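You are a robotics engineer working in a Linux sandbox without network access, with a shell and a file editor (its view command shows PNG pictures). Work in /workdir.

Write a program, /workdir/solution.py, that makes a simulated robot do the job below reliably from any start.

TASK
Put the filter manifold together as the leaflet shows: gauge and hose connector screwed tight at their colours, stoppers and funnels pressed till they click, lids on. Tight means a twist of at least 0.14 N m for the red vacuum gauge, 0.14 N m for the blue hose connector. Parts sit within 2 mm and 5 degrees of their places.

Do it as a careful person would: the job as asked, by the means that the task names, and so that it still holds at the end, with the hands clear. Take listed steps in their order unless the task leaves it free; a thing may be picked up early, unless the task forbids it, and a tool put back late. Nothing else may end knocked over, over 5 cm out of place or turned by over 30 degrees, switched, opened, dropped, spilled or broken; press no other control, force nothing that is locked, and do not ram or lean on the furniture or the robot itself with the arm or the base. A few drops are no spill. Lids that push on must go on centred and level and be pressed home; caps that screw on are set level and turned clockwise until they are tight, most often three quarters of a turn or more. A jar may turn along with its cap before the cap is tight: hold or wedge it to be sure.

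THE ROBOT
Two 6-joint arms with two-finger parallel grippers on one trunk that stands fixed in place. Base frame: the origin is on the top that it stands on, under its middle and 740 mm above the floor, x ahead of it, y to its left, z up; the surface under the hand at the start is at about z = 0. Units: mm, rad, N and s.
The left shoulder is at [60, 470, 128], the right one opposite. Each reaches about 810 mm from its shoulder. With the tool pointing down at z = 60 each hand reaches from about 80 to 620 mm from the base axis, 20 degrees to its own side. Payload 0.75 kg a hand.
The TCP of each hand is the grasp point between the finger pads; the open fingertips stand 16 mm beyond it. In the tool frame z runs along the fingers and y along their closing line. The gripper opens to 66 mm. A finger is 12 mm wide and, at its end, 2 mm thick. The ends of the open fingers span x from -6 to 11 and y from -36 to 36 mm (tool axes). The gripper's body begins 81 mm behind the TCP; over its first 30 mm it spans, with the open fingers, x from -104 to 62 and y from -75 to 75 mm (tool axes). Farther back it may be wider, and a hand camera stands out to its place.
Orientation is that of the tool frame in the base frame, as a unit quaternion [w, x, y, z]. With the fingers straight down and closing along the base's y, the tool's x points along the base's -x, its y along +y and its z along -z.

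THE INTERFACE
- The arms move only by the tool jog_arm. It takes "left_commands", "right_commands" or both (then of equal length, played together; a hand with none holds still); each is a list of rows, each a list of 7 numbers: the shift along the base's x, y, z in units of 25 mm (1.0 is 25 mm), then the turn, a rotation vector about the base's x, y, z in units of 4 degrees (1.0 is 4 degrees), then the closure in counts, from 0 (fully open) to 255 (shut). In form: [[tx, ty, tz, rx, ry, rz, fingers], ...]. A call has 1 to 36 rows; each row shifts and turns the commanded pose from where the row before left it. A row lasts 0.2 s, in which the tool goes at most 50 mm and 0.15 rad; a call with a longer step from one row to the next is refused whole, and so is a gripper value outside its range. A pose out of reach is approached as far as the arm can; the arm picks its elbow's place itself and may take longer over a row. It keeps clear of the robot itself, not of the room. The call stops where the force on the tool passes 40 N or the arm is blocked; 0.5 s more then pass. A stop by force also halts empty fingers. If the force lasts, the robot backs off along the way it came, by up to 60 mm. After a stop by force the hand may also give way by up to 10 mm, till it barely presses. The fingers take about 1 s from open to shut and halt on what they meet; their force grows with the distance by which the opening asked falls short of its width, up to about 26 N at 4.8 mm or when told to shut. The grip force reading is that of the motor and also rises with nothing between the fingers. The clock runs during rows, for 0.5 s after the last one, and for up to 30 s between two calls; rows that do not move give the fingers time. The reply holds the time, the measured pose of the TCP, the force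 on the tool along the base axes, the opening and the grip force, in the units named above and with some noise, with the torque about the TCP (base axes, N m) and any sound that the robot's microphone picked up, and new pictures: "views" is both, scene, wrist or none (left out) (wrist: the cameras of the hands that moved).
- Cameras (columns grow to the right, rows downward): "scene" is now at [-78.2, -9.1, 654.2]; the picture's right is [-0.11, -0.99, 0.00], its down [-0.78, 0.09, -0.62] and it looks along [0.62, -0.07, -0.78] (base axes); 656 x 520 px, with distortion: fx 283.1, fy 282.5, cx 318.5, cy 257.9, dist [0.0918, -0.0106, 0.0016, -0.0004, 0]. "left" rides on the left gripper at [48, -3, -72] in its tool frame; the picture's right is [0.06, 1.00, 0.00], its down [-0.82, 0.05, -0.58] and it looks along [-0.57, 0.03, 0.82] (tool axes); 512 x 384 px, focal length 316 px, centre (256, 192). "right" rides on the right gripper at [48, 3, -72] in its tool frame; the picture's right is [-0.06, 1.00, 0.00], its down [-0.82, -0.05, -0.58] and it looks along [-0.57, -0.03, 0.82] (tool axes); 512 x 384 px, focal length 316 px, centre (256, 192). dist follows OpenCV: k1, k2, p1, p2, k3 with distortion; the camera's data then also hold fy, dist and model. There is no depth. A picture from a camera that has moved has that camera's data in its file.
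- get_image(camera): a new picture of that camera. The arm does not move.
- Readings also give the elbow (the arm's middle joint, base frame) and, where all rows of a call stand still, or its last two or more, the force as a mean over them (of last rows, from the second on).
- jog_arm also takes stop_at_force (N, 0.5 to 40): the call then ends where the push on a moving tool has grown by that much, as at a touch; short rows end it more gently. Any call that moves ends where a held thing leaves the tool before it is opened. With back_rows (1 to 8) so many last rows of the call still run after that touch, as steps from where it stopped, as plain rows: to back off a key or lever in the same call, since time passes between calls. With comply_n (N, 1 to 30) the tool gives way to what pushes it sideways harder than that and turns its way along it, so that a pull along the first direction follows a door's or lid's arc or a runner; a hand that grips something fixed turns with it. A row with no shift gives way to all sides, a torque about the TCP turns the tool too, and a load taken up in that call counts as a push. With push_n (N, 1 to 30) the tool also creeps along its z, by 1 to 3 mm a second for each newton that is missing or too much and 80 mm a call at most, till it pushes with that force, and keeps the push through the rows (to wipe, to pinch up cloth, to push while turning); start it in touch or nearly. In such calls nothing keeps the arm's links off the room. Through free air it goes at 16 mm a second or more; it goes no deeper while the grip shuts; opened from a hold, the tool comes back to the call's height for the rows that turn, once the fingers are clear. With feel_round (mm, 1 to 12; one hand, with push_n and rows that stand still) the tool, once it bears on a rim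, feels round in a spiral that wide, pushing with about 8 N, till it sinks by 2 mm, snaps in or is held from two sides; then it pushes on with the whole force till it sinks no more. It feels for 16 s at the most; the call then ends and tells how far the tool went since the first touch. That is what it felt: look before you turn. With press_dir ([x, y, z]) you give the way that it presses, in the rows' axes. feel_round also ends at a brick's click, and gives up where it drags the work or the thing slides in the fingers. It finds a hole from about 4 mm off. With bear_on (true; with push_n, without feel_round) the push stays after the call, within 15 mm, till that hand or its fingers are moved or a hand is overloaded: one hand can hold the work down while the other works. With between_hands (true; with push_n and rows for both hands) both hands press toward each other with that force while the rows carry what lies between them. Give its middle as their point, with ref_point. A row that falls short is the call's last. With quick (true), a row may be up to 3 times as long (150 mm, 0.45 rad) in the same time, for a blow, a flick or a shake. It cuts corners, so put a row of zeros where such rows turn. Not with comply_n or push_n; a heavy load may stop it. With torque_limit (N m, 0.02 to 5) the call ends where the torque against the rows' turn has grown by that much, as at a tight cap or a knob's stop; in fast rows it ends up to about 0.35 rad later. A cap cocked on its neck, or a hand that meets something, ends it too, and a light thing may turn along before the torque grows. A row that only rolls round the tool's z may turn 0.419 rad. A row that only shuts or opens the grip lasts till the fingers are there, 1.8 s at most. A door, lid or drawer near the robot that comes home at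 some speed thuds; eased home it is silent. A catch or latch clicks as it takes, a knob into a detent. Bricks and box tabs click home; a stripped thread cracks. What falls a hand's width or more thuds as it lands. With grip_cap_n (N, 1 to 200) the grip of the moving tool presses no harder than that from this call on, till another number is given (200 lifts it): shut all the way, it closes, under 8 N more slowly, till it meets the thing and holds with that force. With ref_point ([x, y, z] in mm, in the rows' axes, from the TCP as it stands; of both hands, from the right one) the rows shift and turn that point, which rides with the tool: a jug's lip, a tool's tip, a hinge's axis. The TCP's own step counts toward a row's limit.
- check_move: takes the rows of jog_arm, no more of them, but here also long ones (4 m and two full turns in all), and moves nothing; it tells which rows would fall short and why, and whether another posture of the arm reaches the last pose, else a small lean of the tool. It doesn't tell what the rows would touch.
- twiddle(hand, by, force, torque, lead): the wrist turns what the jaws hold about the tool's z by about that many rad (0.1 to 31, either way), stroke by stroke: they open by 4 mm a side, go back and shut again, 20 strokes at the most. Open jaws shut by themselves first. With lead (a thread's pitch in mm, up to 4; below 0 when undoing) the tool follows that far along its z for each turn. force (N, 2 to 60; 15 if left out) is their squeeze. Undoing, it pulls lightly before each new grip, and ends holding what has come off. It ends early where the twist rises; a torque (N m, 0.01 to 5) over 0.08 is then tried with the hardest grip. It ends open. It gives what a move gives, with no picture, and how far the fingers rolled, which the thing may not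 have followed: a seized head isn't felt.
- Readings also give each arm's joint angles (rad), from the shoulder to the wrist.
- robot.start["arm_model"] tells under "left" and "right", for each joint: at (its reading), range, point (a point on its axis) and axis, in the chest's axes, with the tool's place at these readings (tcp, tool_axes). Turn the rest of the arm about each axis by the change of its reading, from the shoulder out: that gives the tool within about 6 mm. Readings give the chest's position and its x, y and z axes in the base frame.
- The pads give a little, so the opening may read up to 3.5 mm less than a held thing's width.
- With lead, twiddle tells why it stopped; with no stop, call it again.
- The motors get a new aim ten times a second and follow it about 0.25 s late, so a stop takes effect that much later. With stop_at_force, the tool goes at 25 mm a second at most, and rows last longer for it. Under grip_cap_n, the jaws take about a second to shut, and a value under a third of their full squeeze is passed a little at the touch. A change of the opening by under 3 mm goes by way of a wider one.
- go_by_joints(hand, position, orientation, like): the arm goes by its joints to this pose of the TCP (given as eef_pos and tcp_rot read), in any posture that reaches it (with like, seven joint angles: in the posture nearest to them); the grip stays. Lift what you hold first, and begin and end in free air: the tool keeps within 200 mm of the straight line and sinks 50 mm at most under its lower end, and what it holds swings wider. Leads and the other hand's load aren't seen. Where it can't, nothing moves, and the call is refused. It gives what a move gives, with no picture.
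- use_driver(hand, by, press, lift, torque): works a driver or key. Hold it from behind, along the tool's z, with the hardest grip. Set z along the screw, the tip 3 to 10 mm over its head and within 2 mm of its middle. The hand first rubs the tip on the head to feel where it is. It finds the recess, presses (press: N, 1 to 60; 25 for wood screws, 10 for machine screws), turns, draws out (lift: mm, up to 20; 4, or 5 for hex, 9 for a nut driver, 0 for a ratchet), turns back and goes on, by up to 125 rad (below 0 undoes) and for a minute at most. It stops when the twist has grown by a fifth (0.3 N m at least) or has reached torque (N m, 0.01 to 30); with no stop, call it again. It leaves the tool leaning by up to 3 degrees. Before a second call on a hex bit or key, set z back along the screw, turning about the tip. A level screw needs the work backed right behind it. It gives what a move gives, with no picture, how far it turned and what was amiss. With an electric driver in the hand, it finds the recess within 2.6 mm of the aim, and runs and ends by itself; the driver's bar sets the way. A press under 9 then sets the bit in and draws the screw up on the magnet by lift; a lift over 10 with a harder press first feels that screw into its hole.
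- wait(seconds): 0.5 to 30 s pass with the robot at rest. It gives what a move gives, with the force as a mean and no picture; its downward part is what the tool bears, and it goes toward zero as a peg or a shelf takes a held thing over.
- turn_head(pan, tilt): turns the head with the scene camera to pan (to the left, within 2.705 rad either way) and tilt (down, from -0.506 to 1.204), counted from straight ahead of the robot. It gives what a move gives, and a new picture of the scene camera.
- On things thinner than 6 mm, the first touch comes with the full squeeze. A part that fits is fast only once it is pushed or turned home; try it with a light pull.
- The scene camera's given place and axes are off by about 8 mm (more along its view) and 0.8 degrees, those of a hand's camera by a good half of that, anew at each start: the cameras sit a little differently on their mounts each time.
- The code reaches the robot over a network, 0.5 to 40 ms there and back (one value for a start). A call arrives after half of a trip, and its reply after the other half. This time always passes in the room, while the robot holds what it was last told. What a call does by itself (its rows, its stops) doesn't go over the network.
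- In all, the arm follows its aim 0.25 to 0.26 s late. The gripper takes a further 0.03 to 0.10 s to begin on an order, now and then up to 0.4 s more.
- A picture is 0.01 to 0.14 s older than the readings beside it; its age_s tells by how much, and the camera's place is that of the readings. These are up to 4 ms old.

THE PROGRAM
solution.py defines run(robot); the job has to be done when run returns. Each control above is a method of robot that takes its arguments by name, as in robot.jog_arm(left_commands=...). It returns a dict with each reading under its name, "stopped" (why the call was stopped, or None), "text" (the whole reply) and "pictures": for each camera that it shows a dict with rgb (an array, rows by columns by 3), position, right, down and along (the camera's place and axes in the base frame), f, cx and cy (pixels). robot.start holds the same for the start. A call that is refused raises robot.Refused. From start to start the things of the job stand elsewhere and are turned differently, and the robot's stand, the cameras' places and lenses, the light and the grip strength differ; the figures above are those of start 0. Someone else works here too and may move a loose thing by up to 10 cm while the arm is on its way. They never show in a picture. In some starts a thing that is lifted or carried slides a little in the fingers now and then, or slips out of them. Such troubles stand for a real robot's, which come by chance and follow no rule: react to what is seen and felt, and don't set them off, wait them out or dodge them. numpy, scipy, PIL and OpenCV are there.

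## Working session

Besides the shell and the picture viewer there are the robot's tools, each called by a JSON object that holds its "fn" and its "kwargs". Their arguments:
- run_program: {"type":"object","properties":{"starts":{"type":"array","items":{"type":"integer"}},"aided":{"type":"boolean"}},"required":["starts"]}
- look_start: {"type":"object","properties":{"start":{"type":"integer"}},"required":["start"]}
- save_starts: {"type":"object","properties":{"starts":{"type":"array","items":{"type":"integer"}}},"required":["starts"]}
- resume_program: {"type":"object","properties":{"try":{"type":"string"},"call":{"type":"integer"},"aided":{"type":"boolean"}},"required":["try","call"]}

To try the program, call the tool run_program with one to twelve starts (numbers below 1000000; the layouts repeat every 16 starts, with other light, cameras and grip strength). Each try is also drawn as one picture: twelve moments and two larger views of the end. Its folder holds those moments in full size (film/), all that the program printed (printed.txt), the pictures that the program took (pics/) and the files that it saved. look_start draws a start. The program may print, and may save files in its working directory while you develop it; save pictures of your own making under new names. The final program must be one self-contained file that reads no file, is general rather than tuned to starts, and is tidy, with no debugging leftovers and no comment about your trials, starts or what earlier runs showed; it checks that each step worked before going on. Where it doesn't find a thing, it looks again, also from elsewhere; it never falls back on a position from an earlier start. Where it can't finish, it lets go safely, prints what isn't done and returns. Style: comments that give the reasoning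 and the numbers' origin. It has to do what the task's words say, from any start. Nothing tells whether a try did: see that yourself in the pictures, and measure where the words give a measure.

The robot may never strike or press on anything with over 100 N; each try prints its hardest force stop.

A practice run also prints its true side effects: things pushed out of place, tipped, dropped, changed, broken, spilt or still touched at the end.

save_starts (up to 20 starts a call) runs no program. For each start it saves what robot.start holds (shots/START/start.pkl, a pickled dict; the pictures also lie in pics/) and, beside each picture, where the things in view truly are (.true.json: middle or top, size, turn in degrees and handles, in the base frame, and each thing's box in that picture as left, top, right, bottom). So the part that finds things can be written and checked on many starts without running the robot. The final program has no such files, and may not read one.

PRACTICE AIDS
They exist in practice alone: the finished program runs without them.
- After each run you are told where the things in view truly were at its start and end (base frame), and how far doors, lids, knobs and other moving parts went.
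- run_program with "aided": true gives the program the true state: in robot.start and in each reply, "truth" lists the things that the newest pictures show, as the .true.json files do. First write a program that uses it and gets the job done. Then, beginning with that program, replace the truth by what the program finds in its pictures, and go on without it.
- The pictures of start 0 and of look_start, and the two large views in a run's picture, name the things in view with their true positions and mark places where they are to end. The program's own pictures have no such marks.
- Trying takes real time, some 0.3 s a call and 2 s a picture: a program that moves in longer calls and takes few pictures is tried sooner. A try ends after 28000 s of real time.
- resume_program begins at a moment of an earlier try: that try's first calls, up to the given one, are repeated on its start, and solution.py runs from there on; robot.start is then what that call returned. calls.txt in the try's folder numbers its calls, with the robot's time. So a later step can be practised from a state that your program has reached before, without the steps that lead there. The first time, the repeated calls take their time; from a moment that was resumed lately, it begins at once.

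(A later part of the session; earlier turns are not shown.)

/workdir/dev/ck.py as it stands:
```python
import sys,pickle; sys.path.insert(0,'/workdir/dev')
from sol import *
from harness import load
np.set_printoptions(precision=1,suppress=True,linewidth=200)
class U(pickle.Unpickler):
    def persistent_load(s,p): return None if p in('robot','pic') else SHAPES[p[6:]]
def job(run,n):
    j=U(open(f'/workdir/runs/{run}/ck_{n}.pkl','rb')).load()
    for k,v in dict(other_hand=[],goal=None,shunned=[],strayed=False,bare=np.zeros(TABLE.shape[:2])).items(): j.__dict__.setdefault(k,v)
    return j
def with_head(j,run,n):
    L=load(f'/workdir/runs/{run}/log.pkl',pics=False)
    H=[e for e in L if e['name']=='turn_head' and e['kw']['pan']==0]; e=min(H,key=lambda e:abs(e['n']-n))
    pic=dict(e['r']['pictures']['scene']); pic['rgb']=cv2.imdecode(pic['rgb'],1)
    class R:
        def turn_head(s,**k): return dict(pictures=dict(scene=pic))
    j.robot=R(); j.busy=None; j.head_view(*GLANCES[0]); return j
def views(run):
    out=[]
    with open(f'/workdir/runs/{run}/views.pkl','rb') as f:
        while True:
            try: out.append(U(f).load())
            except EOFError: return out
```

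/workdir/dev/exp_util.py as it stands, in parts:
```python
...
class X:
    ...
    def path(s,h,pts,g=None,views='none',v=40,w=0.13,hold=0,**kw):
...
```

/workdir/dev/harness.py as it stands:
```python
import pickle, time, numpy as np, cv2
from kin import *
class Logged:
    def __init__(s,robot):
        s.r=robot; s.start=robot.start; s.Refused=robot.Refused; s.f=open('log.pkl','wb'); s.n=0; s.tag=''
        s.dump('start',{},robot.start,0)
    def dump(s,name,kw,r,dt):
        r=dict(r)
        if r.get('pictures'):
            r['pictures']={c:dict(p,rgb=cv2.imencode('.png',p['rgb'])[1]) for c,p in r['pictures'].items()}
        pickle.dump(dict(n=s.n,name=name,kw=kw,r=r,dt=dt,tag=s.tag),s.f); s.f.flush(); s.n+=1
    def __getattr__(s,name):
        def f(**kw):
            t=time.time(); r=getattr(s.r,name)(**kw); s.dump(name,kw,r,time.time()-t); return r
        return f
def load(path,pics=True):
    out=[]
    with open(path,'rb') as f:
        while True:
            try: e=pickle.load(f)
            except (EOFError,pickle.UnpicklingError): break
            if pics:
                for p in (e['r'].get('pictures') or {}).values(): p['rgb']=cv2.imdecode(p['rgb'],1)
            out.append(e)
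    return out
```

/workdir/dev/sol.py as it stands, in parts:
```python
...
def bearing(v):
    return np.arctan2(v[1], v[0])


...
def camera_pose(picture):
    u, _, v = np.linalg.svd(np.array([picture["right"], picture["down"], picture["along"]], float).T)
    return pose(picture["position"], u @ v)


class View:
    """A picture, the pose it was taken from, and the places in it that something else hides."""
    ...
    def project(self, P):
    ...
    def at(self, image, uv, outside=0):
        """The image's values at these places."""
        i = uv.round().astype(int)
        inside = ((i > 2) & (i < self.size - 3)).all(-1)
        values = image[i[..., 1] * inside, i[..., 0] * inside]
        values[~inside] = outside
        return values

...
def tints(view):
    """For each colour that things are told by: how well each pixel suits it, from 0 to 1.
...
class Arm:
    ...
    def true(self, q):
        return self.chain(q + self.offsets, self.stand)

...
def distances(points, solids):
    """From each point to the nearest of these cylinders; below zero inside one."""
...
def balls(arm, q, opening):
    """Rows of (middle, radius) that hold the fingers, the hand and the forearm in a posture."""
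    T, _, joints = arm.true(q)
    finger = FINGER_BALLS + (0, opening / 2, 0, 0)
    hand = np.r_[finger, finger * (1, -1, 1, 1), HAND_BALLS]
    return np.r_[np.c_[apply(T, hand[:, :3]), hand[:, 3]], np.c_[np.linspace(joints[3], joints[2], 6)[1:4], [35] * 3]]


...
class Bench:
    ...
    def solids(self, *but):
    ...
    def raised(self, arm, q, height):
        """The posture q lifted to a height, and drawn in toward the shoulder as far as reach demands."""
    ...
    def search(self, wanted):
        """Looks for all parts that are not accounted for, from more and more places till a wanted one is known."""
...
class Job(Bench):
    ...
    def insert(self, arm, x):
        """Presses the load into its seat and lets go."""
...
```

```bash
cd /workdir; sed -n '/^697 STEP/,/^779 STEP/p' runs/020_start86/notes.txt | cut -c1-150 | grep -v "travel.*spare [0-9]"
```

```text
697 STEP funnel -82.8 clock 1567.8
697 TRY
697 plan direct 1.4 ('right', array([ 626., -304.,    0.]), -20)
697 pick funnel right tilt -20
699   part funnel q 0.86 n 117 colour 0.92 [ 0.6  1.8  0.7  0.4 -0.   0. ] at [ 626.6 -301.8    1. ]
700   part funnel q 0.81 n 131 colour 1.00 [-0.1  0.   0.6  0.2  0.1  0. ] at [ 626.5 -301.8    1.5]
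703   closed in [ 1.3 -0.8 -0.2 -0.2 -0.2  0.9] [-2.9 -1.2  1.5]
705   gripped 55.8
706   load ['0.50', '0.74'] mid [ 3.2 -0.1 12.6] slid [-1.4 -0.1  3.2] axis [ 19.6   1.2 -53.8] w 56.3
706 TRY
706   travel right height 310 spare -7
709   load ['0.59', '0.57'] mid [ 3.2  0.1 12.5] slid [-0.   0.2 -0.2] axis [ 19.7  -0.3 -53.8] w 56.3
709   manifold q 0.67 n 253 [-1.8  0.7 -0.   0.3  0.3  0.1] [329.3 -97.6]
710   load ['0.62', '0.63'] mid [ 3.4  0.4 11.9] slid [ 0.2  0.3 -0.6] axis [ 19.7  -2.9 -53.7] w 56.3
710   manifold q 0.63 n 260 [-1.2  0.4  0.2  0.1  0.2  0.1] [329.2 -97.7]
710     lower [-0.1 -4.3 28.1 -2.6  0.4 -0.4] [ 7.3 10.1  2.5] []
711     lower [-0.8  0.3 21.   0.   0.2  0. ] [7.2 9.8 1.6] []
712     lower [ 1.4 -1.1 15.6 -0.  -0.2  0.1] [ 7.2 10.3  2.6] []
713     lower [-0.9  2.3 14.2  0.3 -0.   0.8] [6.8 8.4 1.9] []
714     lower [ 1.3 -1.1 12.9 -0.1 -0.3  0.5] [4.5 6.4 0.7] []
715     lower [ 0.7 -1.7 10.6 -0.3 -0.2  0.8] [6.3 8.9 1.6] []
716     lower [ 0.5 -1.  10.5  0.  -0.   0.5] [ 4.5  5.8 -0.4] []
717     lower [-0.9  0.5 10.5  0.5  0.1  0.7] [6.9 8.1 2.6] []
718     lower [ 1.3  0.2 10.3  0.1 -0.5  1.7] [5.8 6.6 4. ] []
719     lower [ 0.9 -1.7 10.2  0.  -0.4  1.6] [4.7 6.2 0.6] []
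720     lower [ 1.3 -1.7 10.   0.1 -0.   2.1] [2.6 3.2 3.1] []
721     lower [ 1.1  0.8 10.7  0.3 -0.5  2. ] [4.  4.7 0.2] []
722     lower [ 1.1 -0.5  9.9  0.3 -0.2  2.3] [5.  9.  2.5] []
723     lower [ 1.  -0.9  9.8  0.2 -0.3  2.2] [7.9 8.7 3.6] []
724     lower [ 0.8  0.3 10.1  0.2 -0.5  3. ] [4.7 5.4 2.9] []
725     lower [ 1.1 -0.1 10.3  0.6 -0.2  2.7] [4.1 7.1 5.9] []
726     lower [-0.7 -1.7  9.7  0.2 -0.1  2.9] [-0.9 -2.6 -1.8] []
727     lower [-0.6  0.4 10.2  0.2 -0.4  3.3] [3.5 4.8 4.6] []
728     lower [ 0.6 -0.1 10.1  0.3 -0.6  3.8] [4.  5.5 6.9] []
729     lower [ 0.  -1.2  9.7  0.5 -0.1  3.5] [-0.  -0.8  4.3] ['pop']
730     lower [ 0.5 -0.7  9.5  0.1 -0.6  4.3] [ 4.3  6.1 10.8] ['snap']
731     lower [-0.6 -0.8  9.4  0.1 -0.3  4.4] [-0.3 -2.2  6.6] ['pop']
732     lower [-2.9 -0.7  9.5  0.2  0.1  4.3] [-2.3 -5.1  6.4] []
733     lower [-0.9  0.4  8.9  0.6 -0.1  4.3] [ 0.7  0.8 12.7] []
734     lower [-1.  -0.5  8.8  0.7  0.2  4. ] [-3.6 -4.6 11. ] []
735     lower [-1.2 -0.3  8.6  0.4  0.2  4. ] [-4.2 -6.2 11.4] []
736     lower [-1.3  0.1  8.6  0.2  0.4  4. ] [-5.2 -6.8 11.9] []
737     lower [-1.2  0.3  8.4  0.2  0.2  4.1] [-3.5 -6.  13.3] []
738     ease [-0.3  0.5  8.4 -0.   0.2  4.1] [-2.6 -1.9 11.8] []
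738 TROUBLE funnel -82.8 Trouble('the funnel misses its seat')
742 TRY
743   load ['0.67', '0.67'] mid [ 3.8  0.5 11.4] slid [ 0.4  0.1 -0.6] axis [ 18.4  -3.9 -54.1] w 56.3
743   manifold q 0.62 n 196 [-1.6  1.1  0.2  0.2  0.3  0. ] [329.3 -98.2]
744   load ['0.66', '0.66'] mid [ 3.8  0.6 11.3] slid [-0.  0. -0.] axis [ 18.4  -4.  -54.1] w 56.3
744   manifold q 0.64 n 179 [-0.9 -0.1  0.2 -0.1  0.2  0. ] [329.1 -97.9]
744     lower [-0.1 -2.6 27.1  0.6  0.4 -0.6] [ 7.2 10.2  2.3] []
745     lower [ 1.1  1.2 24.9  0.3 -0.6  1.8] [5.3 7.3 0.7] []
746     lower [ 1.6 -1.1 17.5  0.4  0.1  1.7] [4.3 6.9 1.4] []
747     lower [ 0.8  1.  13.2  0.4 -0.2  1.7] [6.8 9.  2.8] []
748     lower [ 0.2  0.6 13.1  0.3 -0.2  1.8] [5.9 6.9 1.1] []
749     lower [ 2.8 -2.5 10.   0.  -0.4  1.7] [6.2 8.  2.1] []
750     lower [ 2.  -1.1 10.6  0.  -0.4  2.4] [6.7 7.9 1.9] []
751     lower [-0.7  0.1 10.2 -0.  -0.2  2.3] [3.7 4.4 0.2] []
752     lower [ 0.6  0.3 10.2  0.6 -0.1  2.1] [5.4 8.2 6.1] []
753     lower [ 0.9 -0.1 10.1  0.2 -0.3  2.9] [5.7 6.8 3.7] []
754     lower [ 0.6 -0.1  9.8  0.5 -0.6  3.2] [5.3 7.2 8.1] []
755     lower [-1.9 -0.4  9.6  0.5  0.1  2.9] [ 0.6 -1.3  3.4] ['pop']
756     lower [ 0.2 -0.4  9.4  0.2 -0.4  4.3] [-1.7  0.4  3.4] ['snap']
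757     lower [ 0.7 -0.5  9.1  0.3 -0.4  4.5] [ 3.1  5.5 12.3] ['pop']
758     lower [ 0.8 -0.7  9.3  0.6 -0.3  4.1] [-0.2  0.4 10.9] []
759     lower [-0.8 -0.6  9.1  0.7  0.1  3.9] [-0.5 -1.3 13. ] []
760     ease [-1.6 -0.8  9.4  0.6  0.2  3.8] [-0.2 -0.5  7.2] ['snap']
760 TROUBLE funnel -82.8 Trouble('the funnel misses its seat')
764 TRY
765   load ['0.58', '0.59'] mid [ 3.8  0.3 11.5] slid [-0.  -0.2  0.2] axis [ 18.3  -2.8 -54.2] w 56.3
765   manifold q 0.67 n 241 [-1.4  1.7  0.6  0.3  0.2 -0. ] [329.5 -97.9]
766   load ['0.63', '0.64'] mid [ 3.7  0.2 11.7] slid [-0.1 -0.1  0.2] axis [ 18.7  -2.1 -54.1] w 56.3
766   manifold q 0.63 n 248 [-1.5  0.8  0.7  0.1  0.3  0.1] [329.5 -97.7]
766     lower [-1.7  0.4 27.6  0.8  0.7  0.2] [0.7 0.7 2.8] []
767     lower [ 0.8 -0.7 21.4 -0.1  0.1 -0.4] [0.9 0.8 2.5] []
768     lower [-0.5 -0.4 14.4 -0.1  0.3 -0.2] [1.6 1.2 2.7] []
769     lower [ 0.8  0.3 11.4 -0.1 -0.2 -0.4] [0.9 0.6 2.1] []
770     lower [ 1.5 -2.   8.8 -0.1  0.3 -0.7] [0.8 2.1 2.7] []
771     lower [ 1.  -1.   7.4 -0.2 -0.2 -0.7] [0.6 2.1 5.2] []
772     lower [ 0.1  0.   5.7 -0.2 -0.1 -0.5] [-0.6 -1.6  0.8] []
773     lower [ 0.5 -0.7  4.6  0.2  0.4 -0.4] [0.1 0.7 1.2] []
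774     lower [ 0.4 -0.3  2.  -0.   0.2 -0.6] [2.1 2.2 3.9] []
775     lower [ 0.8 -0.7  0.6 -0.2 -0.  -0.5] [1.  1.6 5.6] ['snap']
778   released [] 2
778 TRY
779   manifold q 0.70 n 330 [ 0.7  0.8  0.4  0.2 -0.2  0. ] [329.  -97.4]
779 inspect funnel -82.8 ['0.60', '0.56'] colour 1.00 [array([-0.1, -0. ,  0.8]), array([0.1, 0.3, 1.1])] ['0.7', '0.8']
779 check 2 2
779 STEP lid 82.8 clock 1695.6
```

```bash
cd /workdir; grep -n -B3 -A3 "spare -[0-9][0-9]" runs/020_start94/notes.txt | cut -c1-170; grep -B3 -A3 "spare -9" runs/020_start94/notes.txt | cut -c1-170;  ls runs/020_start94/ | head -70 | tr '\n' ' '; cat dev/src/50_plan.py
```

```text
98-64   travel left height 125 spare 7
99-65   travel left height 0 spare 5
100-66 examine ['base'] [600. 618.  30.] score 0.00 None
101:66   travel left height 310 spare -37
102-68   travel left height 0 spare 1
103-69 examine ['base'] [-30.  96.  30.] score 0.31 ('base', array([-39.,  81.,  10.]), 56)
104:69   travel left height 310 spare -24
105-71   travel left height 0 spare 51
106-72 examine ['base'] [432. 123.  30.] score 0.74 ('base', array([425., 120.,   0.]), 0)
107-72 plan direct 2.1 ('right', array([ 185., -241.,    1.]), 20)
232 TRY
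232 plan direct 2.4 ('right', array([ 92., 185.,   0.]), 30)
232 pick stopper right tilt 30
232   travel right height 310 spare -9
233   part stopper q 0.80 n 145 colour 1.00 [ 0.7 -0.   1.4 -0.4 -0.3 -0.1] at [ 92.7 184.6   1.7]
234   part stopper q 0.73 n 178 colour 1.00 [-0.1 -0.2  0.1  0.5  0.4 -0. ] at [ 92.6 184.4   1.8]
237   closed in [ 0.6 -0.9 -0.2  0.1 -0.2  0.1] [ -0.3 -13.3   0.8]
calls.txt ck_149.pkl ck_150.pkl ck_159.pkl ck_176.pkl ck_21.pkl ck_231.pkl ck_232.pkl ck_240.pkl ck_256.pkl ck_257.pkl ck_266.pkl ck_283.pkl ck_284.pkl ck_292.pkl ck_313.pkl ck_314.pkl ck_324.pkl ck_344.pkl ck_345.pkl ck_354.pkl ck_377.pkl ck_378.pkl ck_386.pkl ck_404.pkl ck_405.pkl ck_413.pkl ck_424.pkl ck_426.pkl ck_435.pkl ck_445.pkl ck_446.pkl ck_454.pkl ck_465.pkl ck_466.pkl ck_475.pkl ck_494.pkl ck_496.pkl ck_505.pkl ck_521.pkl ck_522.pkl ck_530.pkl ck_546.pkl ck_547.pkl ck_555.pkl ck_577.pkl ck_579.pkl ck_588.pkl ck_613.pkl ck_614.pkl ck_619.pkl ck_631.pkl ck_654.pkl ck_81.pkl ck_94.pkl film film.png log.pkl notes.txt pics printed.txt solution.py views.pkl # ---------------------------------------------------------------- room and reach

DOWN = np.diag([-1.0, 1, -1])                     # the tool's axes with the fingers straight down
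# Balls (x, y, z, radius) that hold a finger, and the hand with its camera and housing.
FINGER_BALLS = np.array([(0, 1, 15, .6), (4.6, 1, 15, .6), (9.2, 1, 15, .6), (0, 3.5, 6, 3), (9, 3.5, 6, 3),
                         (-2, 6, -4, 4.5), (9, 6, -4, 4.5), (-5, 10, -17, 7), (10, 10, -17, 7), (-11, 15, -36, 11),
                         (13, 15, -36, 11), (-13, 17, -56, 14), (18, 17, -54, 14)])
HAND_BALLS = np.array([(x, y, -99, 20) for x in (-11, 11) for y in (-60, -30, 0, 30, 60)]
                      + [(52, 0, -82, 15), (35, 0, -85, 9), (-84, 0, -120, 33), (-50, 0, -125, 20),
                         (0, 0, -130, 34), (0, 0, -165, 40), (0, 0, -200, 45)])


def levelled(T):
    """The same pose of a round thing, turned about its axis so that its y axis is level."""
    y = unit(cross(UP, T[:3, 2] + 1e-6))
    return pose(T[:3, 3], np.c_[cross(y, T[:3, 2]), y, T[:3, 2]])


def hand_axes(turn, tilt):
    """The tool's axes with the fingers tilted from straight down toward the compass direction `turn`."""
    return rot(0, 0, turn) @ rot(0, -tilt, 0) @ DOWN


def hold(kind, turn, tilt):
    """The tool's pose in the frame of a part that it grips."""
    R, grip = hand_axes(turn, tilt), grip_of(kind, tilt)
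    return pose(grip.height * UP - R @ (TIP_X, 0, TIP_Z - grip.depth), R)


def wrench_hold(kind, turn, tilt):
    """A deeper grip for screwing, with the part on the axis of the wrist's roll, so that the arm can stand still."""
    R = hand_axes(turn, tilt)
    return pose(THREADED[kind] * UP - R @ (0, 0, TIP_Z - 6), R)


def backed(T, distance):
    return T @ pose(-distance * UP)


def cylinders(T, bulk):
    """Rows of (middle, axis, radius, half length)."""
    return [np.r_[apply(T, (a + b) / 2 * UP), T[:3, 2], r, (b - a) / 2] for r, a, b in bulk]


def distances(points, solids):
    """From each point to the nearest of these cylinders; below zero inside one."""
    d = points[:, None] - solids[:, :3]
    along = (d * solids[:, 3:6]).sum(2)
    out = np.sqrt(np.maximum((d * d).sum(2) - along ** 2, 0)) - solids[:, 6]
    along = abs(along) - solids[:, 7]
    return (np.hypot(out.clip(0), along.clip(0)) + np.maximum(out, along).clip(max=0)).min(1)


def balls(arm, q, opening):
    """Rows of (middle, radius) that hold the fingers, the hand and the forearm in a posture."""
    T, _, joints = arm.true(q)
    finger = FINGER_BALLS + (0, opening / 2, 0, 0)
    hand = np.r_[finger, finger * (1, -1, 1, 1), HAND_BALLS]
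    return np.r_[np.c_[apply(T, hand[:, :3]), hand[:, 3]], np.c_[np.linspace(joints[3], joints[2], 6)[1:4], [35] * 3]]


def strain(q):
    """How awkward a posture is: a stretched arm sags, and a straight or far-rolled wrist has no room to correct."""
    def over(x):
        return max(x, 0) ** 2
    return (over((0.95 - q[2]) / 0.3) + over((q[2] - 2.7) / 0.2) + over((0.65 - q[4]) / 0.2) + over((q[4] - 1.9) / 0.15)
            + over((abs(q[5]) - 2.4) / 0.3) + 0.6 * q[3] ** 2 + 0.03 * q[5] ** 2)


def best_of(options, penalty):
    """Of (cost, item) pairs, the one with the least cost plus penalty. Penalties are slow, so few are reckoned."""
    best = (np.inf, None)
    for cost, item in sorted(options, key=lambda o: o[0]):
        if cost >= best[0]:
            break
        best = min(best, (cost + penalty(item), item), key=lambda o: o[0])
    return best


def crowding(room, enough=8.0, least=1.5):
    return np.inf if room < least else 6 * (max(enough - room, 0) / (enough - least)) ** 2
```

```bash
cd /workdir; python dev/build.py; cat > dev/t_way.py <<'E'
import sys; sys.path.insert(0,'/workdir/dev')
from ck import *
def check(run,ckn,side,n0,n1):
    j=job(run,ckn); L={e['n']:e for e in load(f'/workdir/runs/{run}/log.pkl',pics=False)}
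    arm=j.arms[side=='right']; q0=np.delete(L[n0]['r'][side+'_joint angles'],2); q1=np.delete(L[n1]['r'][side+'_joint angles'],2)
    print(run,q0.round(2).tolist(),q1.round(2).tolist(),arm.true(q0)[0][:3,3],arm.true(q1)[0][:3,3],[L[n]['r']['stopped'] for n in range(n0,n1+1)], 'board',j.board[:3,3])
    S=j.solids()
    for h in (125,210,310):
        c=[q0,j.raised(arm,q0,h),j.raised(arm,q1,h),q1]; worst=(1e9,)
        for a,b in zip(c,c[1:]):
            for p in np.linspace(a,b,30):
                B=balls(arm,p,66)
                for k,s in enumerate(S):
                    d=distances(B[:,:3],s[None])-B[:,3]
                    worst=min(worst,(d.min(),int(d.argmin()),k,tuple(s.round()),tuple(arm.true(p)[0][:3,3].round())))
        print(h,worst)
check('020_start94',81,'left',66,68); check('020_start94',81,'left',69,71); check('020_start94',232,'right',232,233)
E
python dev/t_way.py 2>&1 | sed 's/np.float64//g'; grep -B4 -A3 "spare -15" runs/020_start88/notes.txt | cut -c1-150
```

```text
020_start94 [-0.12, 0.45, 1.24, -0.16, 1.34, 0.86] [1.73, 0.01, 1.85, -0.03, 1.3, -0.78] [559.9 562.6 136.5] [  9.7 126.5 147.1] [None, None, None] board [477.4 -30.9   0. ]
125 ((-16.024395750385374), 38, 2, ((0.0), (0.0), (350.0), (0.0), (0.0), (1.0), (30.0), (350.0)), ((55.0), (111.0), (148.0)))
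210 ((-16.194592597822485), 38, 2, ((0.0), (0.0), (350.0), (0.0), (0.0), (1.0), (30.0), (350.0)), ((55.0), (111.0), (212.0)))
310 ((-15.292358162259276), 38, 2, ((0.0), (0.0), (350.0), (0.0), (0.0), (1.0), (30.0), (350.0)), ((56.0), (112.0), (313.0)))
020_start94 [2.04, -0.1, 2.02, -0.18, 1.13, 0.98] [0.69, 0.4, 1.28, -0.03, 1.46, -0.76] [-61.6 160.6 137.1] [426.5 174.2 148.2] [None, None, None] board [477.4 -30.9   0. ]
125 ((-4.234212297637249), 38, 2, ((0.0), (0.0), (350.0), (0.0), (0.0), (1.0), (30.0), (350.0)), ((3.0), (116.0), (144.0)))
210 ((-4.0756776639524475), 38, 2, ((0.0), (0.0), (350.0), (0.0), (0.0), (1.0), (30.0), (350.0)), ((3.0), (116.0), (216.0)))
310 ((-1.2612314684570336), 38, 2, ((0.0), (0.0), (350.0), (0.0), (0.0), (1.0), (30.0), (350.0)), ((3.0), (119.0), (317.0)))
020_start94 [1.2, -0.32, 2.23, -0.31, 0.98, 0.7] [1.55, 0.72, 1.12, -0.12, 0.8, 0.07] [ 214.1 -210.5  149. ] [ 94.5 159.2  73.8] [None, None] board [477.4 -30.9   0. ]
125 ((16.80507630511265), 43, 2, ((0.0), (0.0), (350.0), (0.0), (0.0), (1.0), (30.0), (350.0)), ((95.0), (159.0), (125.0)))
210 ((16.70739565013173), 43, 2, ((0.0), (0.0), (350.0), (0.0), (0.0), (1.0), (30.0), (350.0)), ((95.0), (159.0), (210.0)))
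310 ((-14.389337055739936), 35, 2, ((0.0), (0.0), (350.0), (0.0), (0.0), (1.0), (30.0), (350.0)), ((90.0), (79.0), (310.0)))
714   closed in [ 0.3  0.2  0.2 -0.3  0.4 -0.1] [-1.6 10.6 -0.2]
716   gripped 57.8
717   load ['0.78', '0.72'] mid [ 5.   0.1 22.5] slid [ 0.4  0.1 -0.4] axis [ 0.4  0.3 57.3] w 57.8
717 TRY
717   travel left height 310 spare -15
719   load ['0.90', '0.93'] mid [ 4.2  0.5 21.9] slid [-0.8  0.4 -0.5] axis [-0.4  1.3 57.3] w 57.8
719 pick lid right tilt 0
719   travel right height 125 spare 11
```

```bash
cd /workdir; python dev/show.py tmp/a.png 3 0.9 - 020_start88:22,53,54,57,58,52; grep -h "examine" runs/020_*/notes.txt | grep "score 0.[4-9]" | sed 's/array//' | awk '{print}' | python -c "
import sys,re
for l in sys.stdin:
    m=re.search(r'score (\S+) \(.(\w+).,\s*\(\[\s*(\S+)\.,\s*(\S+)\.,\s*(\S+)\.\]\), (\d+)',l)
    s,k,x,y,z,t=m.groups()
    if float(s)<0.62 or int(t)>20 or not -6<float(z)<16: print(l.strip())
"
```

```text
54 examine ['base', 'frit'] [ 747. -666.   30.] score 0.41 ('base', ([ 690., -655.,   -4.]), 53)
56 examine ['base', 'frit'] [ 747. -513.   30.] score 0.63 ('base', ([ 686., -503.,    3.]), 50)
65 examine ['base'] [537. 393.  30.] score 0.71 ('base', ([498., 390.,   3.]), 60)
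32 examine ['connector'] [ 234. -441.   20.] score 0.67 ('connector', ([ 254., -440.,   17.]), 93)
44 examine ['lid'] [ 357. -555.   22.] score 0.89 ('lid', ([ 363., -552.,   19.]), 170)
31 examine ['connector', 'stopper'] [ 306. -486.   20.] score 0.70 ('connector', ([ 297., -464.,   18.]), 88)
33 examine ['funnel'] [ 528. -417.   40.] score 0.48 ('funnel', ([ 492., -389.,   79.]), 178)
178 examine ['connector'] [177. -39.  20.] score 0.69 ('connector', ([194., -51.,  14.]), 89)
40 examine ['funnel'] [ 552. -426.   40.] score 0.42 ('funnel', ([ 516., -401.,    3.]), 2)
32 examine ['connector', 'stopper'] [ 285. -354.   20.] score 0.67 ('connector', ([ 286., -364.,   18.]), 89)
73 examine ['gauge'] [ 306. -258.   30.] score 0.68 ('gauge', ([ 325., -269.,   29.]), 92)
29 examine ['gauge'] [ 207. -240.   30.] score 0.67 ('gauge', ([ 238., -240.,   21.]), 90)
40 examine ['lid'] [ 369. -351.   22.] score 0.88 ('lid', ([ 367., -348.,   22.]), 177)
52 examine ['base', 'frit'] [ 747. -582.   30.] score 0.47 ('base', ([ 686., -572.,   -1.]), 51)
54 examine ['base', 'frit'] [ 747. -420.   30.] score 0.49 ('base', ([ 700., -414.,  -14.]), 51)
56 examine ['base', 'frit'] [ 747. -627.   30.] score 0.43 ('base', ([ 696., -637.,   -9.]), 55)
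58 examine ['base', 'frit'] [ 747. -477.   30.] score 0.50 ('base', ([ 699., -461.,  -14.]), 51)
28 examine ['funnel'] [ 495. -330.   40.] score 0.42 ('funnel', ([ 458., -312.,   79.]), 178)
39 examine ['funnel'] [ 429. -534.   40.] score 0.48 ('funnel', ([ 399., -500.,    4.]), 0)
81 examine ['gauge'] [  24. -216.   30.] score 0.65 ('gauge', ([  33., -225.,   42.]), 179)
27 examine ['connector', 'stopper'] [168. 267.  20.] score 0.72 ('stopper', ([185., 267.,  11.]), 72)
38 examine ['lid'] [ 321. -348.   22.] score 0.89 ('lid', ([ 318., -344.,   22.]), 178)
```

View /workdir/tmp/a.png

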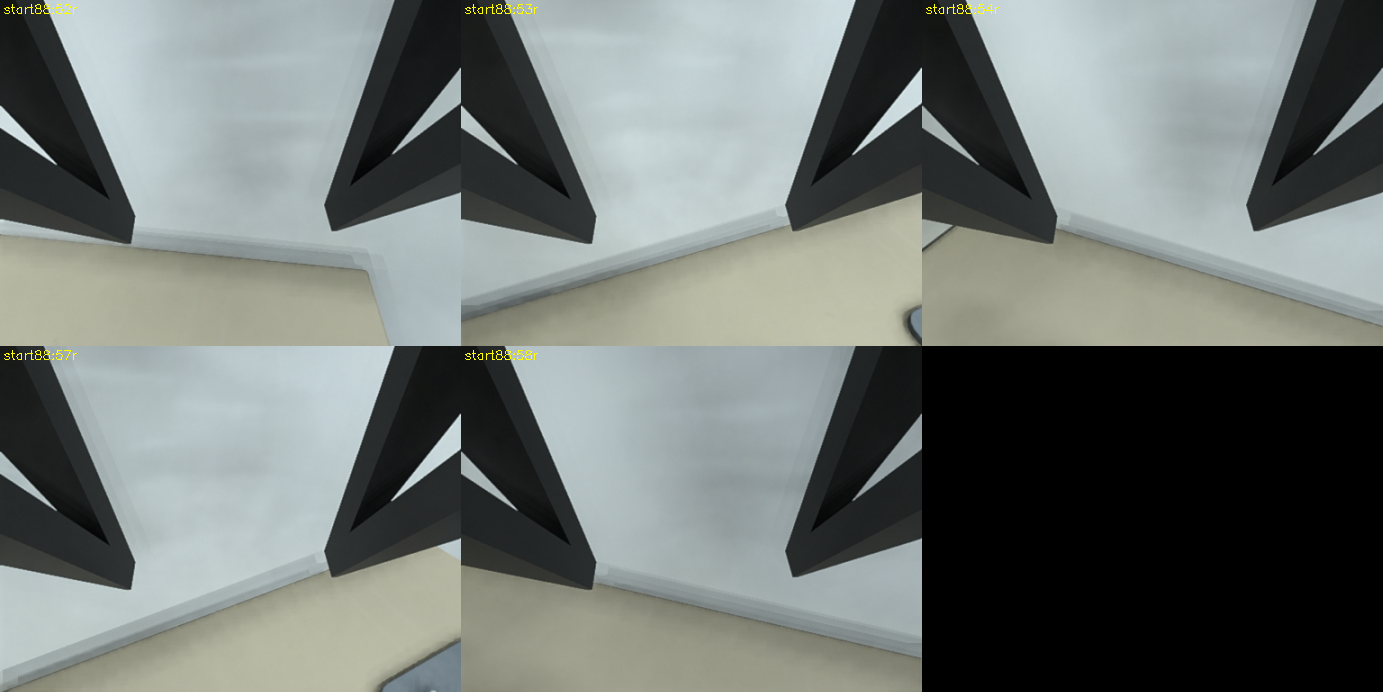

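```bash
cd /workdir; cat dev/t_id4.py; sed -n 1,172p dev/src/30_vision.py; grep -h "find leaflet" runs/020_*/notes.txt | cut -c1-100
```

```text
from t_ident import *
for s in (49,54):
    V,T=views(f'013_start{s}'); t=time.time()
    for v in V:
        if v.cam=='scene': continue
        M,B,tint,sc0,p0=v.rest; v.screens=moved(MANIFOLD,M)
        sc,part=max((identify((v,v),k,p0) for k in KINDS if KINDS[k].marks[0][0]==tint),key=lambda a:a[0])
        print('%s %.2f'%(tint,sc),part and (part.kind[:4]+' %.0f'%np.degrees(angle(part.pose[:3,2],UP))),end=' | ')
    print(time.time()-t)
# ---------------------------------------------------------------- fitting outlines to pictures

Fit = namedtuple("Fit", "pose cov quality count")


def camera_pose(picture):
    u, _, v = np.linalg.svd(np.array([picture["right"], picture["down"], picture["along"]], float).T)
    return pose(picture["position"], u @ v)


class View:
    """A picture, the pose it was taken from, and the places in it that something else hides."""

    def __init__(self, picture, T):
        self.pose, self.dist = T, picture.get("dist")
        self.f = np.array([picture["f"], picture.get("fy", picture["f"])])
        self.centre = np.array([picture["cx"], picture["cy"]]) - 0.5     # counted from a pixel's middle
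        self.image = cv2.GaussianBlur(picture["rgb"].astype(np.float32), (0, 0), 0.6)
        self.size = np.array(self.image.shape[1::-1])
        self.hidden = np.zeros(self.image.shape[:2], bool)
        self.screens = []                          # solids in the base frame that may stand in the way
        self.field = None

    def project(self, P):
        X = (P - self.pose[:3, 3]) @ self.pose[:3, :3]
        u = (X[..., :2] / np.maximum(X[..., 2:], 1)).clip(-8, 8)
        if self.dist is not None:
            k1, k2, p1, p2, k3 = self.dist
            x, y = u[..., 0], u[..., 1]
            r2 = np.minimum(x * x + y * y, 3)                # the lens model holds inside the picture only
            k = 1 + r2 * (k1 + r2 * (k2 + r2 * k3))
            u = np.stack([x * k + 2 * p1 * x * y + p2 * (r2 + 2 * x * x),
                          y * k + 2 * p2 * x * y + p1 * (r2 + 2 * y * y)], -1)
        return u * self.f + self.centre

    def at(self, image, uv, outside=0):
        """The image's values at these places."""
        i = uv.round().astype(int)
        inside = ((i > 2) & (i < self.size - 3)).all(-1)
        values = image[i[..., 1] * inside, i[..., 0] * inside]
        values[~inside] = outside
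        return values

    def shadow(self, model, margin=0):
        """Where the model covers the picture, widened by a margin in pixels."""
        mask = np.zeros(self.hidden.shape, np.uint8)
        for solid, T in model:
            for hull in solid.hulls:
                cv2.fillConvexPoly(mask, cv2.convexHull(self.project(apply(T, hull)).round().astype(np.int32)), 1)
        return cv2.dilate(mask, np.ones((2 * margin + 1,) * 2, np.uint8)) > 0

    def outline(self, model, T, hidden):
        """Points on the model's visible edges, about 5 px apart: place and tangent in the model, and weight."""
        eye = apply(inv(T), self.pose[:3, 3])
        rows = []
        for solid, S in model:
            local = apply(inv(S), eye)
            e = solid.edges(local, 5 * norm(local - solid.points.mean(0)) / self.f[0])
            rows.append(np.c_[apply(S, e[:, :3]), e[:, 3:6] @ S[:3, :3].T, e[:, 6:9] @ S[:3, :3].T, e[:, 9]])
        e = np.concatenate(rows)
        e = e[~self.at(hidden, self.project(apply(T, e[:, :3])), True)]
        for solid, S in model + moved(self.screens, inv(T)):
            e = e[~solid.hides(apply(inv(S), eye), apply(inv(S), e[:, :3] + 0.15 * e[:, 6:9]))]
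        return e[:, :3], e[:, 3:6], e[:, 9]

    def linearise(self, points, tangents, T):
        """The points' places in the picture, the edges' normals, and how the places follow a small motion."""
        P = apply(T, points)
        uv = self.project(P)
        J = np.stack([self.project(P + 0.1 * axis) - uv for axis in np.eye(3)], -1) / 0.1
        t = unit(np.einsum("nij,nj->ni", J, tangents @ T[:3, :3].T))
        return uv, t[:, ::-1] * [1, -1], np.concatenate([J, cross((P - T[:3, 3])[:, None], J)], -1)

    def nearest_edges(self, uv, n, reach):
        """Looks along each normal for an edge: its distance in pixels, and its strength from 0 to 1."""
        s = np.arange(-reach - 1, reach + 1.01, 0.5)
        line = uv[:, None] + s[:, None] * n[:, None]
        colours = sum(cv2.remap(self.image, (line + k * (n[:, None, ::-1] * [1, -1])).astype(np.float32), None,
                                cv2.INTER_LINEAR, borderMode=cv2.BORDER_REPLICATE) for k in (-1, 0, 1))
        g = norm(colours[:, 2:] - colours[:, :-2], axis=2) / (3 * np.sqrt(3))       # grey levels per pixel
        peak = (g[:, 1:-1] > g[:, :-2]) & (g[:, 1:-1] >= g[:, 2:])
        score = peak * np.minimum(g[:, 1:-1], 25) * np.exp(-(s[2:-2] / reach) ** 2)
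        i, j = np.arange(len(g)), score.argmax(1) + 1
        a, b, c = g[i, j - 1], g[i, j], g[i, j + 1]
        found = score.max(1) > 0
        return found * (s[j + 1] + 0.25 * (a - c) / np.minimum(a - 2 * b + c, -1e-6)), found * np.minimum(b / 6, 1)

    def agreement(self, uv, n, weights, reach):
        """For each shift of up to `reach` pixels: how well the picture's edges run along the outline."""
        if self.field is None:
            soft = cv2.GaussianBlur(self.image, (0, 0), 1.0)
            gx, gy = cv2.Sobel(soft, -1, 1, 0) / 8, cv2.Sobel(soft, -1, 0, 1) / 8
            xx, xy, yy = (gx * gx).mean(2), (gx * gy).mean(2), (gy * gy).mean(2)
            gain = np.minimum(np.sqrt(xx + yy) / 6, 1) / (xx + yy + 1e-6) * ~self.hidden
            # Twice the edge's direction, so that it doesn't matter which side is the brighter one.
            self.field = [np.pad(part * gain, 120) for part in (xx - yy, 2 * xy)]
        total = np.zeros((2 * reach + 1,) * 2, np.float32)
        places = uv.round().astype(int).clip(-30, self.size + 29) + 120
        for (x, y), a, b in zip(places.tolist(), (weights * (n[:, 0] ** 2 - n[:, 1] ** 2)).tolist(),
                                (weights * 2 * n[:, 0] * n[:, 1]).tolist()):
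            window = np.s_[y - reach:y + reach + 1, x - reach:x + reach + 1]
            total += a * self.field[0][window] + b * self.field[1][window]
        return total / weights.sum()

    def likeliest(self, model, poses, reach, count):
        """The few of these poses whose outlines suit the picture best when shifted by up to `reach` mm."""
        scored = []
        for T in poses:
            points, tangents, weights = self.outline(model, T, self.hidden)
            if len(points) >= 12:
                uv, n, J = self.linearise(points, tangents, T)
                drift = J.mean(0)[:, :2]           # the thing slides on the table
                pixels = int(min(reach * norm(drift, 2), 60))
                score = self.agreement(uv, n, weights, pixels)
                shift = np.array(np.unravel_index(score.argmax(), score.shape))[::-1] - pixels
                scored.append((score.max(), shifted(T, np.r_[np.linalg.lstsq(drift, shift, rcond=None)[0], 0])))
        return [T for _, T in sorted(scored, key=lambda s: -s[0])[:count]]

    def fit(self, model, T0, cov, hidden=None):
        """The model's pose that suits the picture best, given that it is near T0 with this covariance."""
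        hidden = self.hidden if hidden is None else hidden
        points, tangents, weights = self.outline(model, T0, hidden)
        best, best_score = Fit(T0, cov, 0.0, 0), -np.inf
        if len(points) < 12:
            return best
        prior = np.linalg.inv(cov)
        uv, n, J = self.linearise(points, tangents, T0)
        # The doubt splits into a shift of the whole outline, which is searched through, and a change
        # of its form, which is sampled.
        drift = J.mean(0)
        drift_cov = drift @ cov @ drift.T + np.eye(2)
        gain = cov @ drift.T @ np.linalg.inv(drift_cov)
        form_cov = cov - gain @ drift @ cov
        across = np.einsum("ni,nij->nj", n, J)
        blur = np.sqrt(np.einsum("ni,ij,nj->n", across, form_cov, across).mean())
        reach = int(min(3 * np.sqrt(drift_cov.diagonal().max()) + 1, 90))
        shifts = np.stack(np.meshgrid(*[np.arange(-reach, reach + 1)] * 2), -1)
        penalty = 0.006 * np.einsum("abi,ij,abj->ab", shifts, np.linalg.inv(drift_cov), shifts)
        draws = np.random.default_rng(0).multivariate_normal(np.zeros(6), form_cov, int(min(1 + 2 * blur ** 2, 40)))
        draws[0] = 0
        some, starts = np.s_[::1 + len(points) // 160], []
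        for d in draws:
            for _ in range(1 + (reach > 25)):      # a long shift changes the form too, so it is searched again
                uv, n, _ = self.linearise(points[some], tangents[some], nudge(T0, d))
                score = self.agreement(uv, n, weights[some], reach) - penalty
                d = d + gain @ shifts.reshape(-1, 2)[score.argmax()]
            starts.append((score.max(), d))
        for _, d in sorted(starts, key=lambda s: -s[0])[:4]:
            fit = self.refine(model, nudge(T0, d), T0, prior, hidden, blur)
            d = gap(fit.pose, T0)
            score = fit.quality - 0.004 * d @ prior @ d
            if score > best_score:
                best, best_score = fit, score
        return best

    def refine(self, model, T, T0, prior, hidden, blur):
        reaches = [6, 4] * int(blur > 2.5) + [4, 3, 3, 2, 2, 2]
        for k, reach in enumerate(reaches):
            if k in (0, len(reaches) - 3):
                points, tangents, weights = self.outline(model, T, hidden)
                if len(points) < 12:
                    return Fit(T0, np.linalg.inv(prior), 0.0, 0)
            uv, n, J = self.linearise(points, tangents, T)
            across = np.einsum("ni,nij->nj", n, J)
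            offset, strength = self.nearest_edges(uv, n, reach)
            # An edge is good to 0.35 px, but neighbours err alike: at most 60 count as independent.
            w = weights * strength / (1 + (offset / (0.4 * reach)) ** 2) * min(1, 60 / len(uv)) / 0.35 ** 2
            cov = np.linalg.inv(across.T * w @ across + prior)
            T = nudge(T, cov @ (across.T @ (w * offset) - prior @ gap(T, T0)))
        return Fit(T, cov, float(np.average(strength * np.exp(-(offset / 0.8) ** 2), weights=weights)), len(uv))


6 find leaflet (0.8036353423037629, array([539.6, -78.7,   5.5]))
6 find leaflet (0.8287956959238538, array([531. , -87.9,   5. ]))
6 find leaflet (0.7826327685829064, array([529.4, -74.3,   2.6]))
6 find leaflet (0.8154584452564424, array([550.6, -79.9,   5.1]))
6 find leaflet (0.7551119666811555, array([529.5, -36.3,   8.2]))
6 find leaflet (0.7732367246553141, array([522.3, -38.5,   4.9]))
6 find leaflet (0.8046759900841025, array([550.7, -31.4,   7.6]))
6 find leaflet (0.7088280707522076, array([536.2, -64.1,   3.9]))
6 find leaflet (0.782177614401115, array([490.6, -82.5,   5.4]))
6 find leaflet (0.7750861993078879, array([543.7, -92.4,   5.7]))
6 find leaflet (0.7579008696373629, array([477.4, -30.9,   4.1]))
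6 find leaflet (0.7765544987281839, array([482. , -29.4,   3.8]))
```

```bash
cd /workdir; cat > dev/t_wall.py <<'E'
import sys,glob,os; sys.path.insert(0,'/workdir/dev')
from ck import *
import sol
G=np.stack(np.meshgrid(np.arange(-200,950,3.),np.arange(-900,900,3.),0.,indexing='ij'),-1)[:,:,0]; ims=[]
for d in sorted(glob.glob('/workdir/runs/020_*')):
    run=os.path.basename(d); j=job(run,21); L=load(d+'/log.pkl',pics=False)
    e=[e for e in L if e['name']=='turn_head' and e['kw']['pan']==0][-1]; pic=dict(e['r']['pictures']['scene']); pic['rgb']=cv2.imdecode(pic['rgb'],1)
    v=View(pic,camera_pose(pic)@j.calibration.head); im=v.at(v.image,v.project(G)).astype(np.uint8)
    w=v.at(tints(v)['wood'],v.project(G))>0.5
    far=[]
    for y in (-550,-450,-350,350,450,550):
        col=cv2.blur(w.astype(np.float32),(9,3))[:,int((y+900)/3)]>0.7; i=np.nonzero(col)[0]; far.append(int(G[i.max(),0,0]) if len(i) else 0)
    print(run,'board',j.board[:2,3],'yaw %.1f'%np.degrees(bearing(j.board[:3,0])),'far',far)
    bx=int((j.board[0,3]+205+200)/3); im[bx,:]=(255,0,0)
    ims.append(cv2.resize(np.ascontiguousarray(im[::-1,::-1,::-1]),None,fx=.7,fy=.7))
cv2.imwrite('/workdir/tmp/a.png',np.vstack([np.hstack(ims[i:i+3]) for i in range(0,12,3)]))
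E
python dev/t_wall.py
```

```text
020_start80 board [539.6 -78.7] yaw 1.0 far [637, 751, 694, 745, 745, 742]
020_start81 board [531.  -87.9] yaw -0.2 far [748, 745, 736, 736, 733, 730]
020_start83 board [529.4 -74.3] yaw 2.1 far [745, 742, 745, 730, 727, 730]
020_start84 board [550.6 -79.9] yaw 0.5 far [742, 736, 736, 727, 727, 730]
020_start86 board [529.5 -36.3] yaw 0.9 far [745, 619, 766, 742, 739, 742]
020_start87 board [522.3 -38.5] yaw 0.1 far [745, 745, 742, 739, 736, 739]
020_start88 board [550.7 -31.4] yaw 0.5 far [745, 748, 751, 754, 751, 751]Traceback (most recent call last):
  File "/workdir/dev/t_wall.py", line 6, in <module>
    run=os.path.basename(d); j=job(run,21); L=load(d+'/log.pkl',pics=False)
                               ~~~^^^^^^^^
  File "/workdir/dev/ck.py", line 8, in job
    j=U(open(f'/workdir/runs/{run}/ck_{n}.pkl','rb')).load()
        ~~~~^^^^^^^^^^^^^^^^^^^^^^^^^^^^^^^^^^^^^^^^
FileNotFoundError: [Errno 2] No such file or directory: '/workdir/runs/020_start89/ck_21.pkl'
```

View /workdir/tmp/a.png

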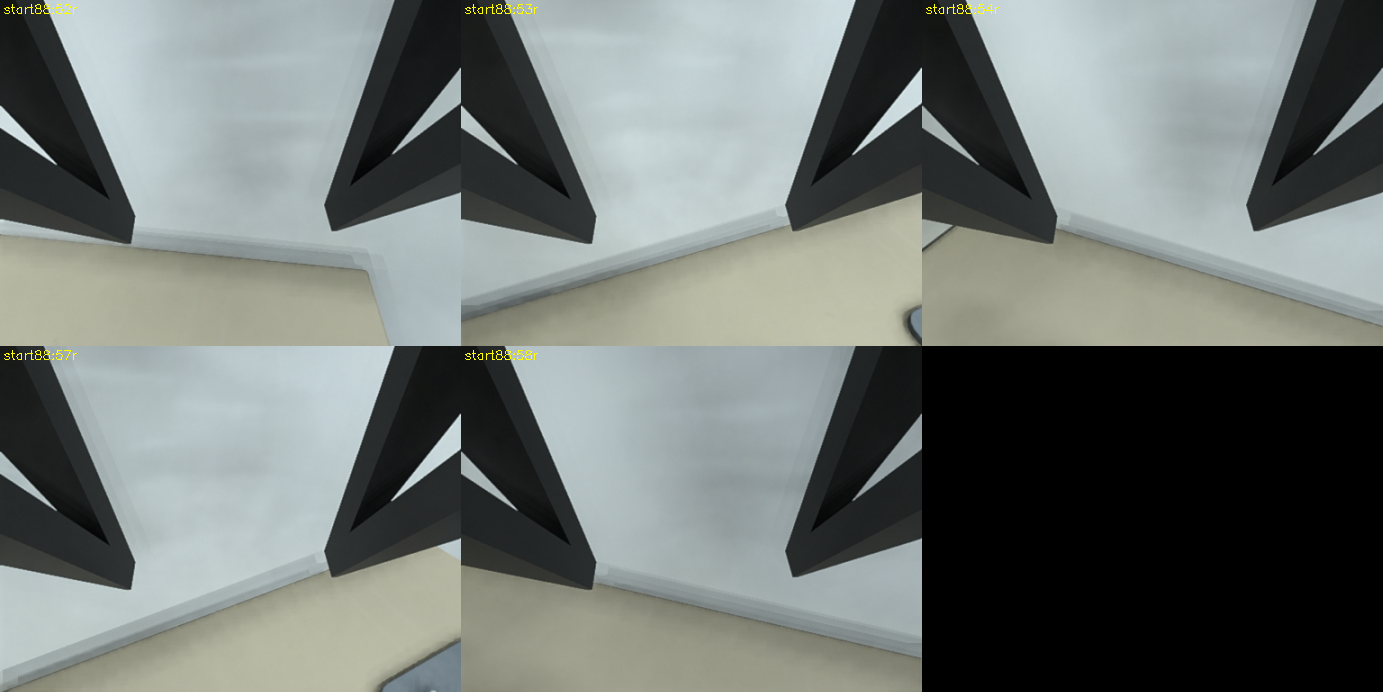

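```bash
cd /workdir; sed -i 's/j=job(run,21);/j=job(run,min(int(f.split("_")[-1][:-4]) for f in glob.glob(d+"\/ck_*")));/' dev/t_wall.py; python dev/t_wall.py | tail -5
```

```text
020_start89 board [536.2 -64.1] yaw 0.6 far [742, 745, 745, 736, 733, 730]
020_start91 board [490.6 -82.5] yaw 0.3 far [682, 682, 637, 697, 697, 700]
020_start92 board [543.7 -92.4] yaw -0.1 far [733, 733, 700, 736, 739, 736]
020_start94 board [477.4 -30.9] yaw 0.6 far [688, 688, 691, 688, 694, 691]
020_start95 board [482.  -29.4] yaw 1.6 far [694, 691, 691, 688, 688, 685]
```

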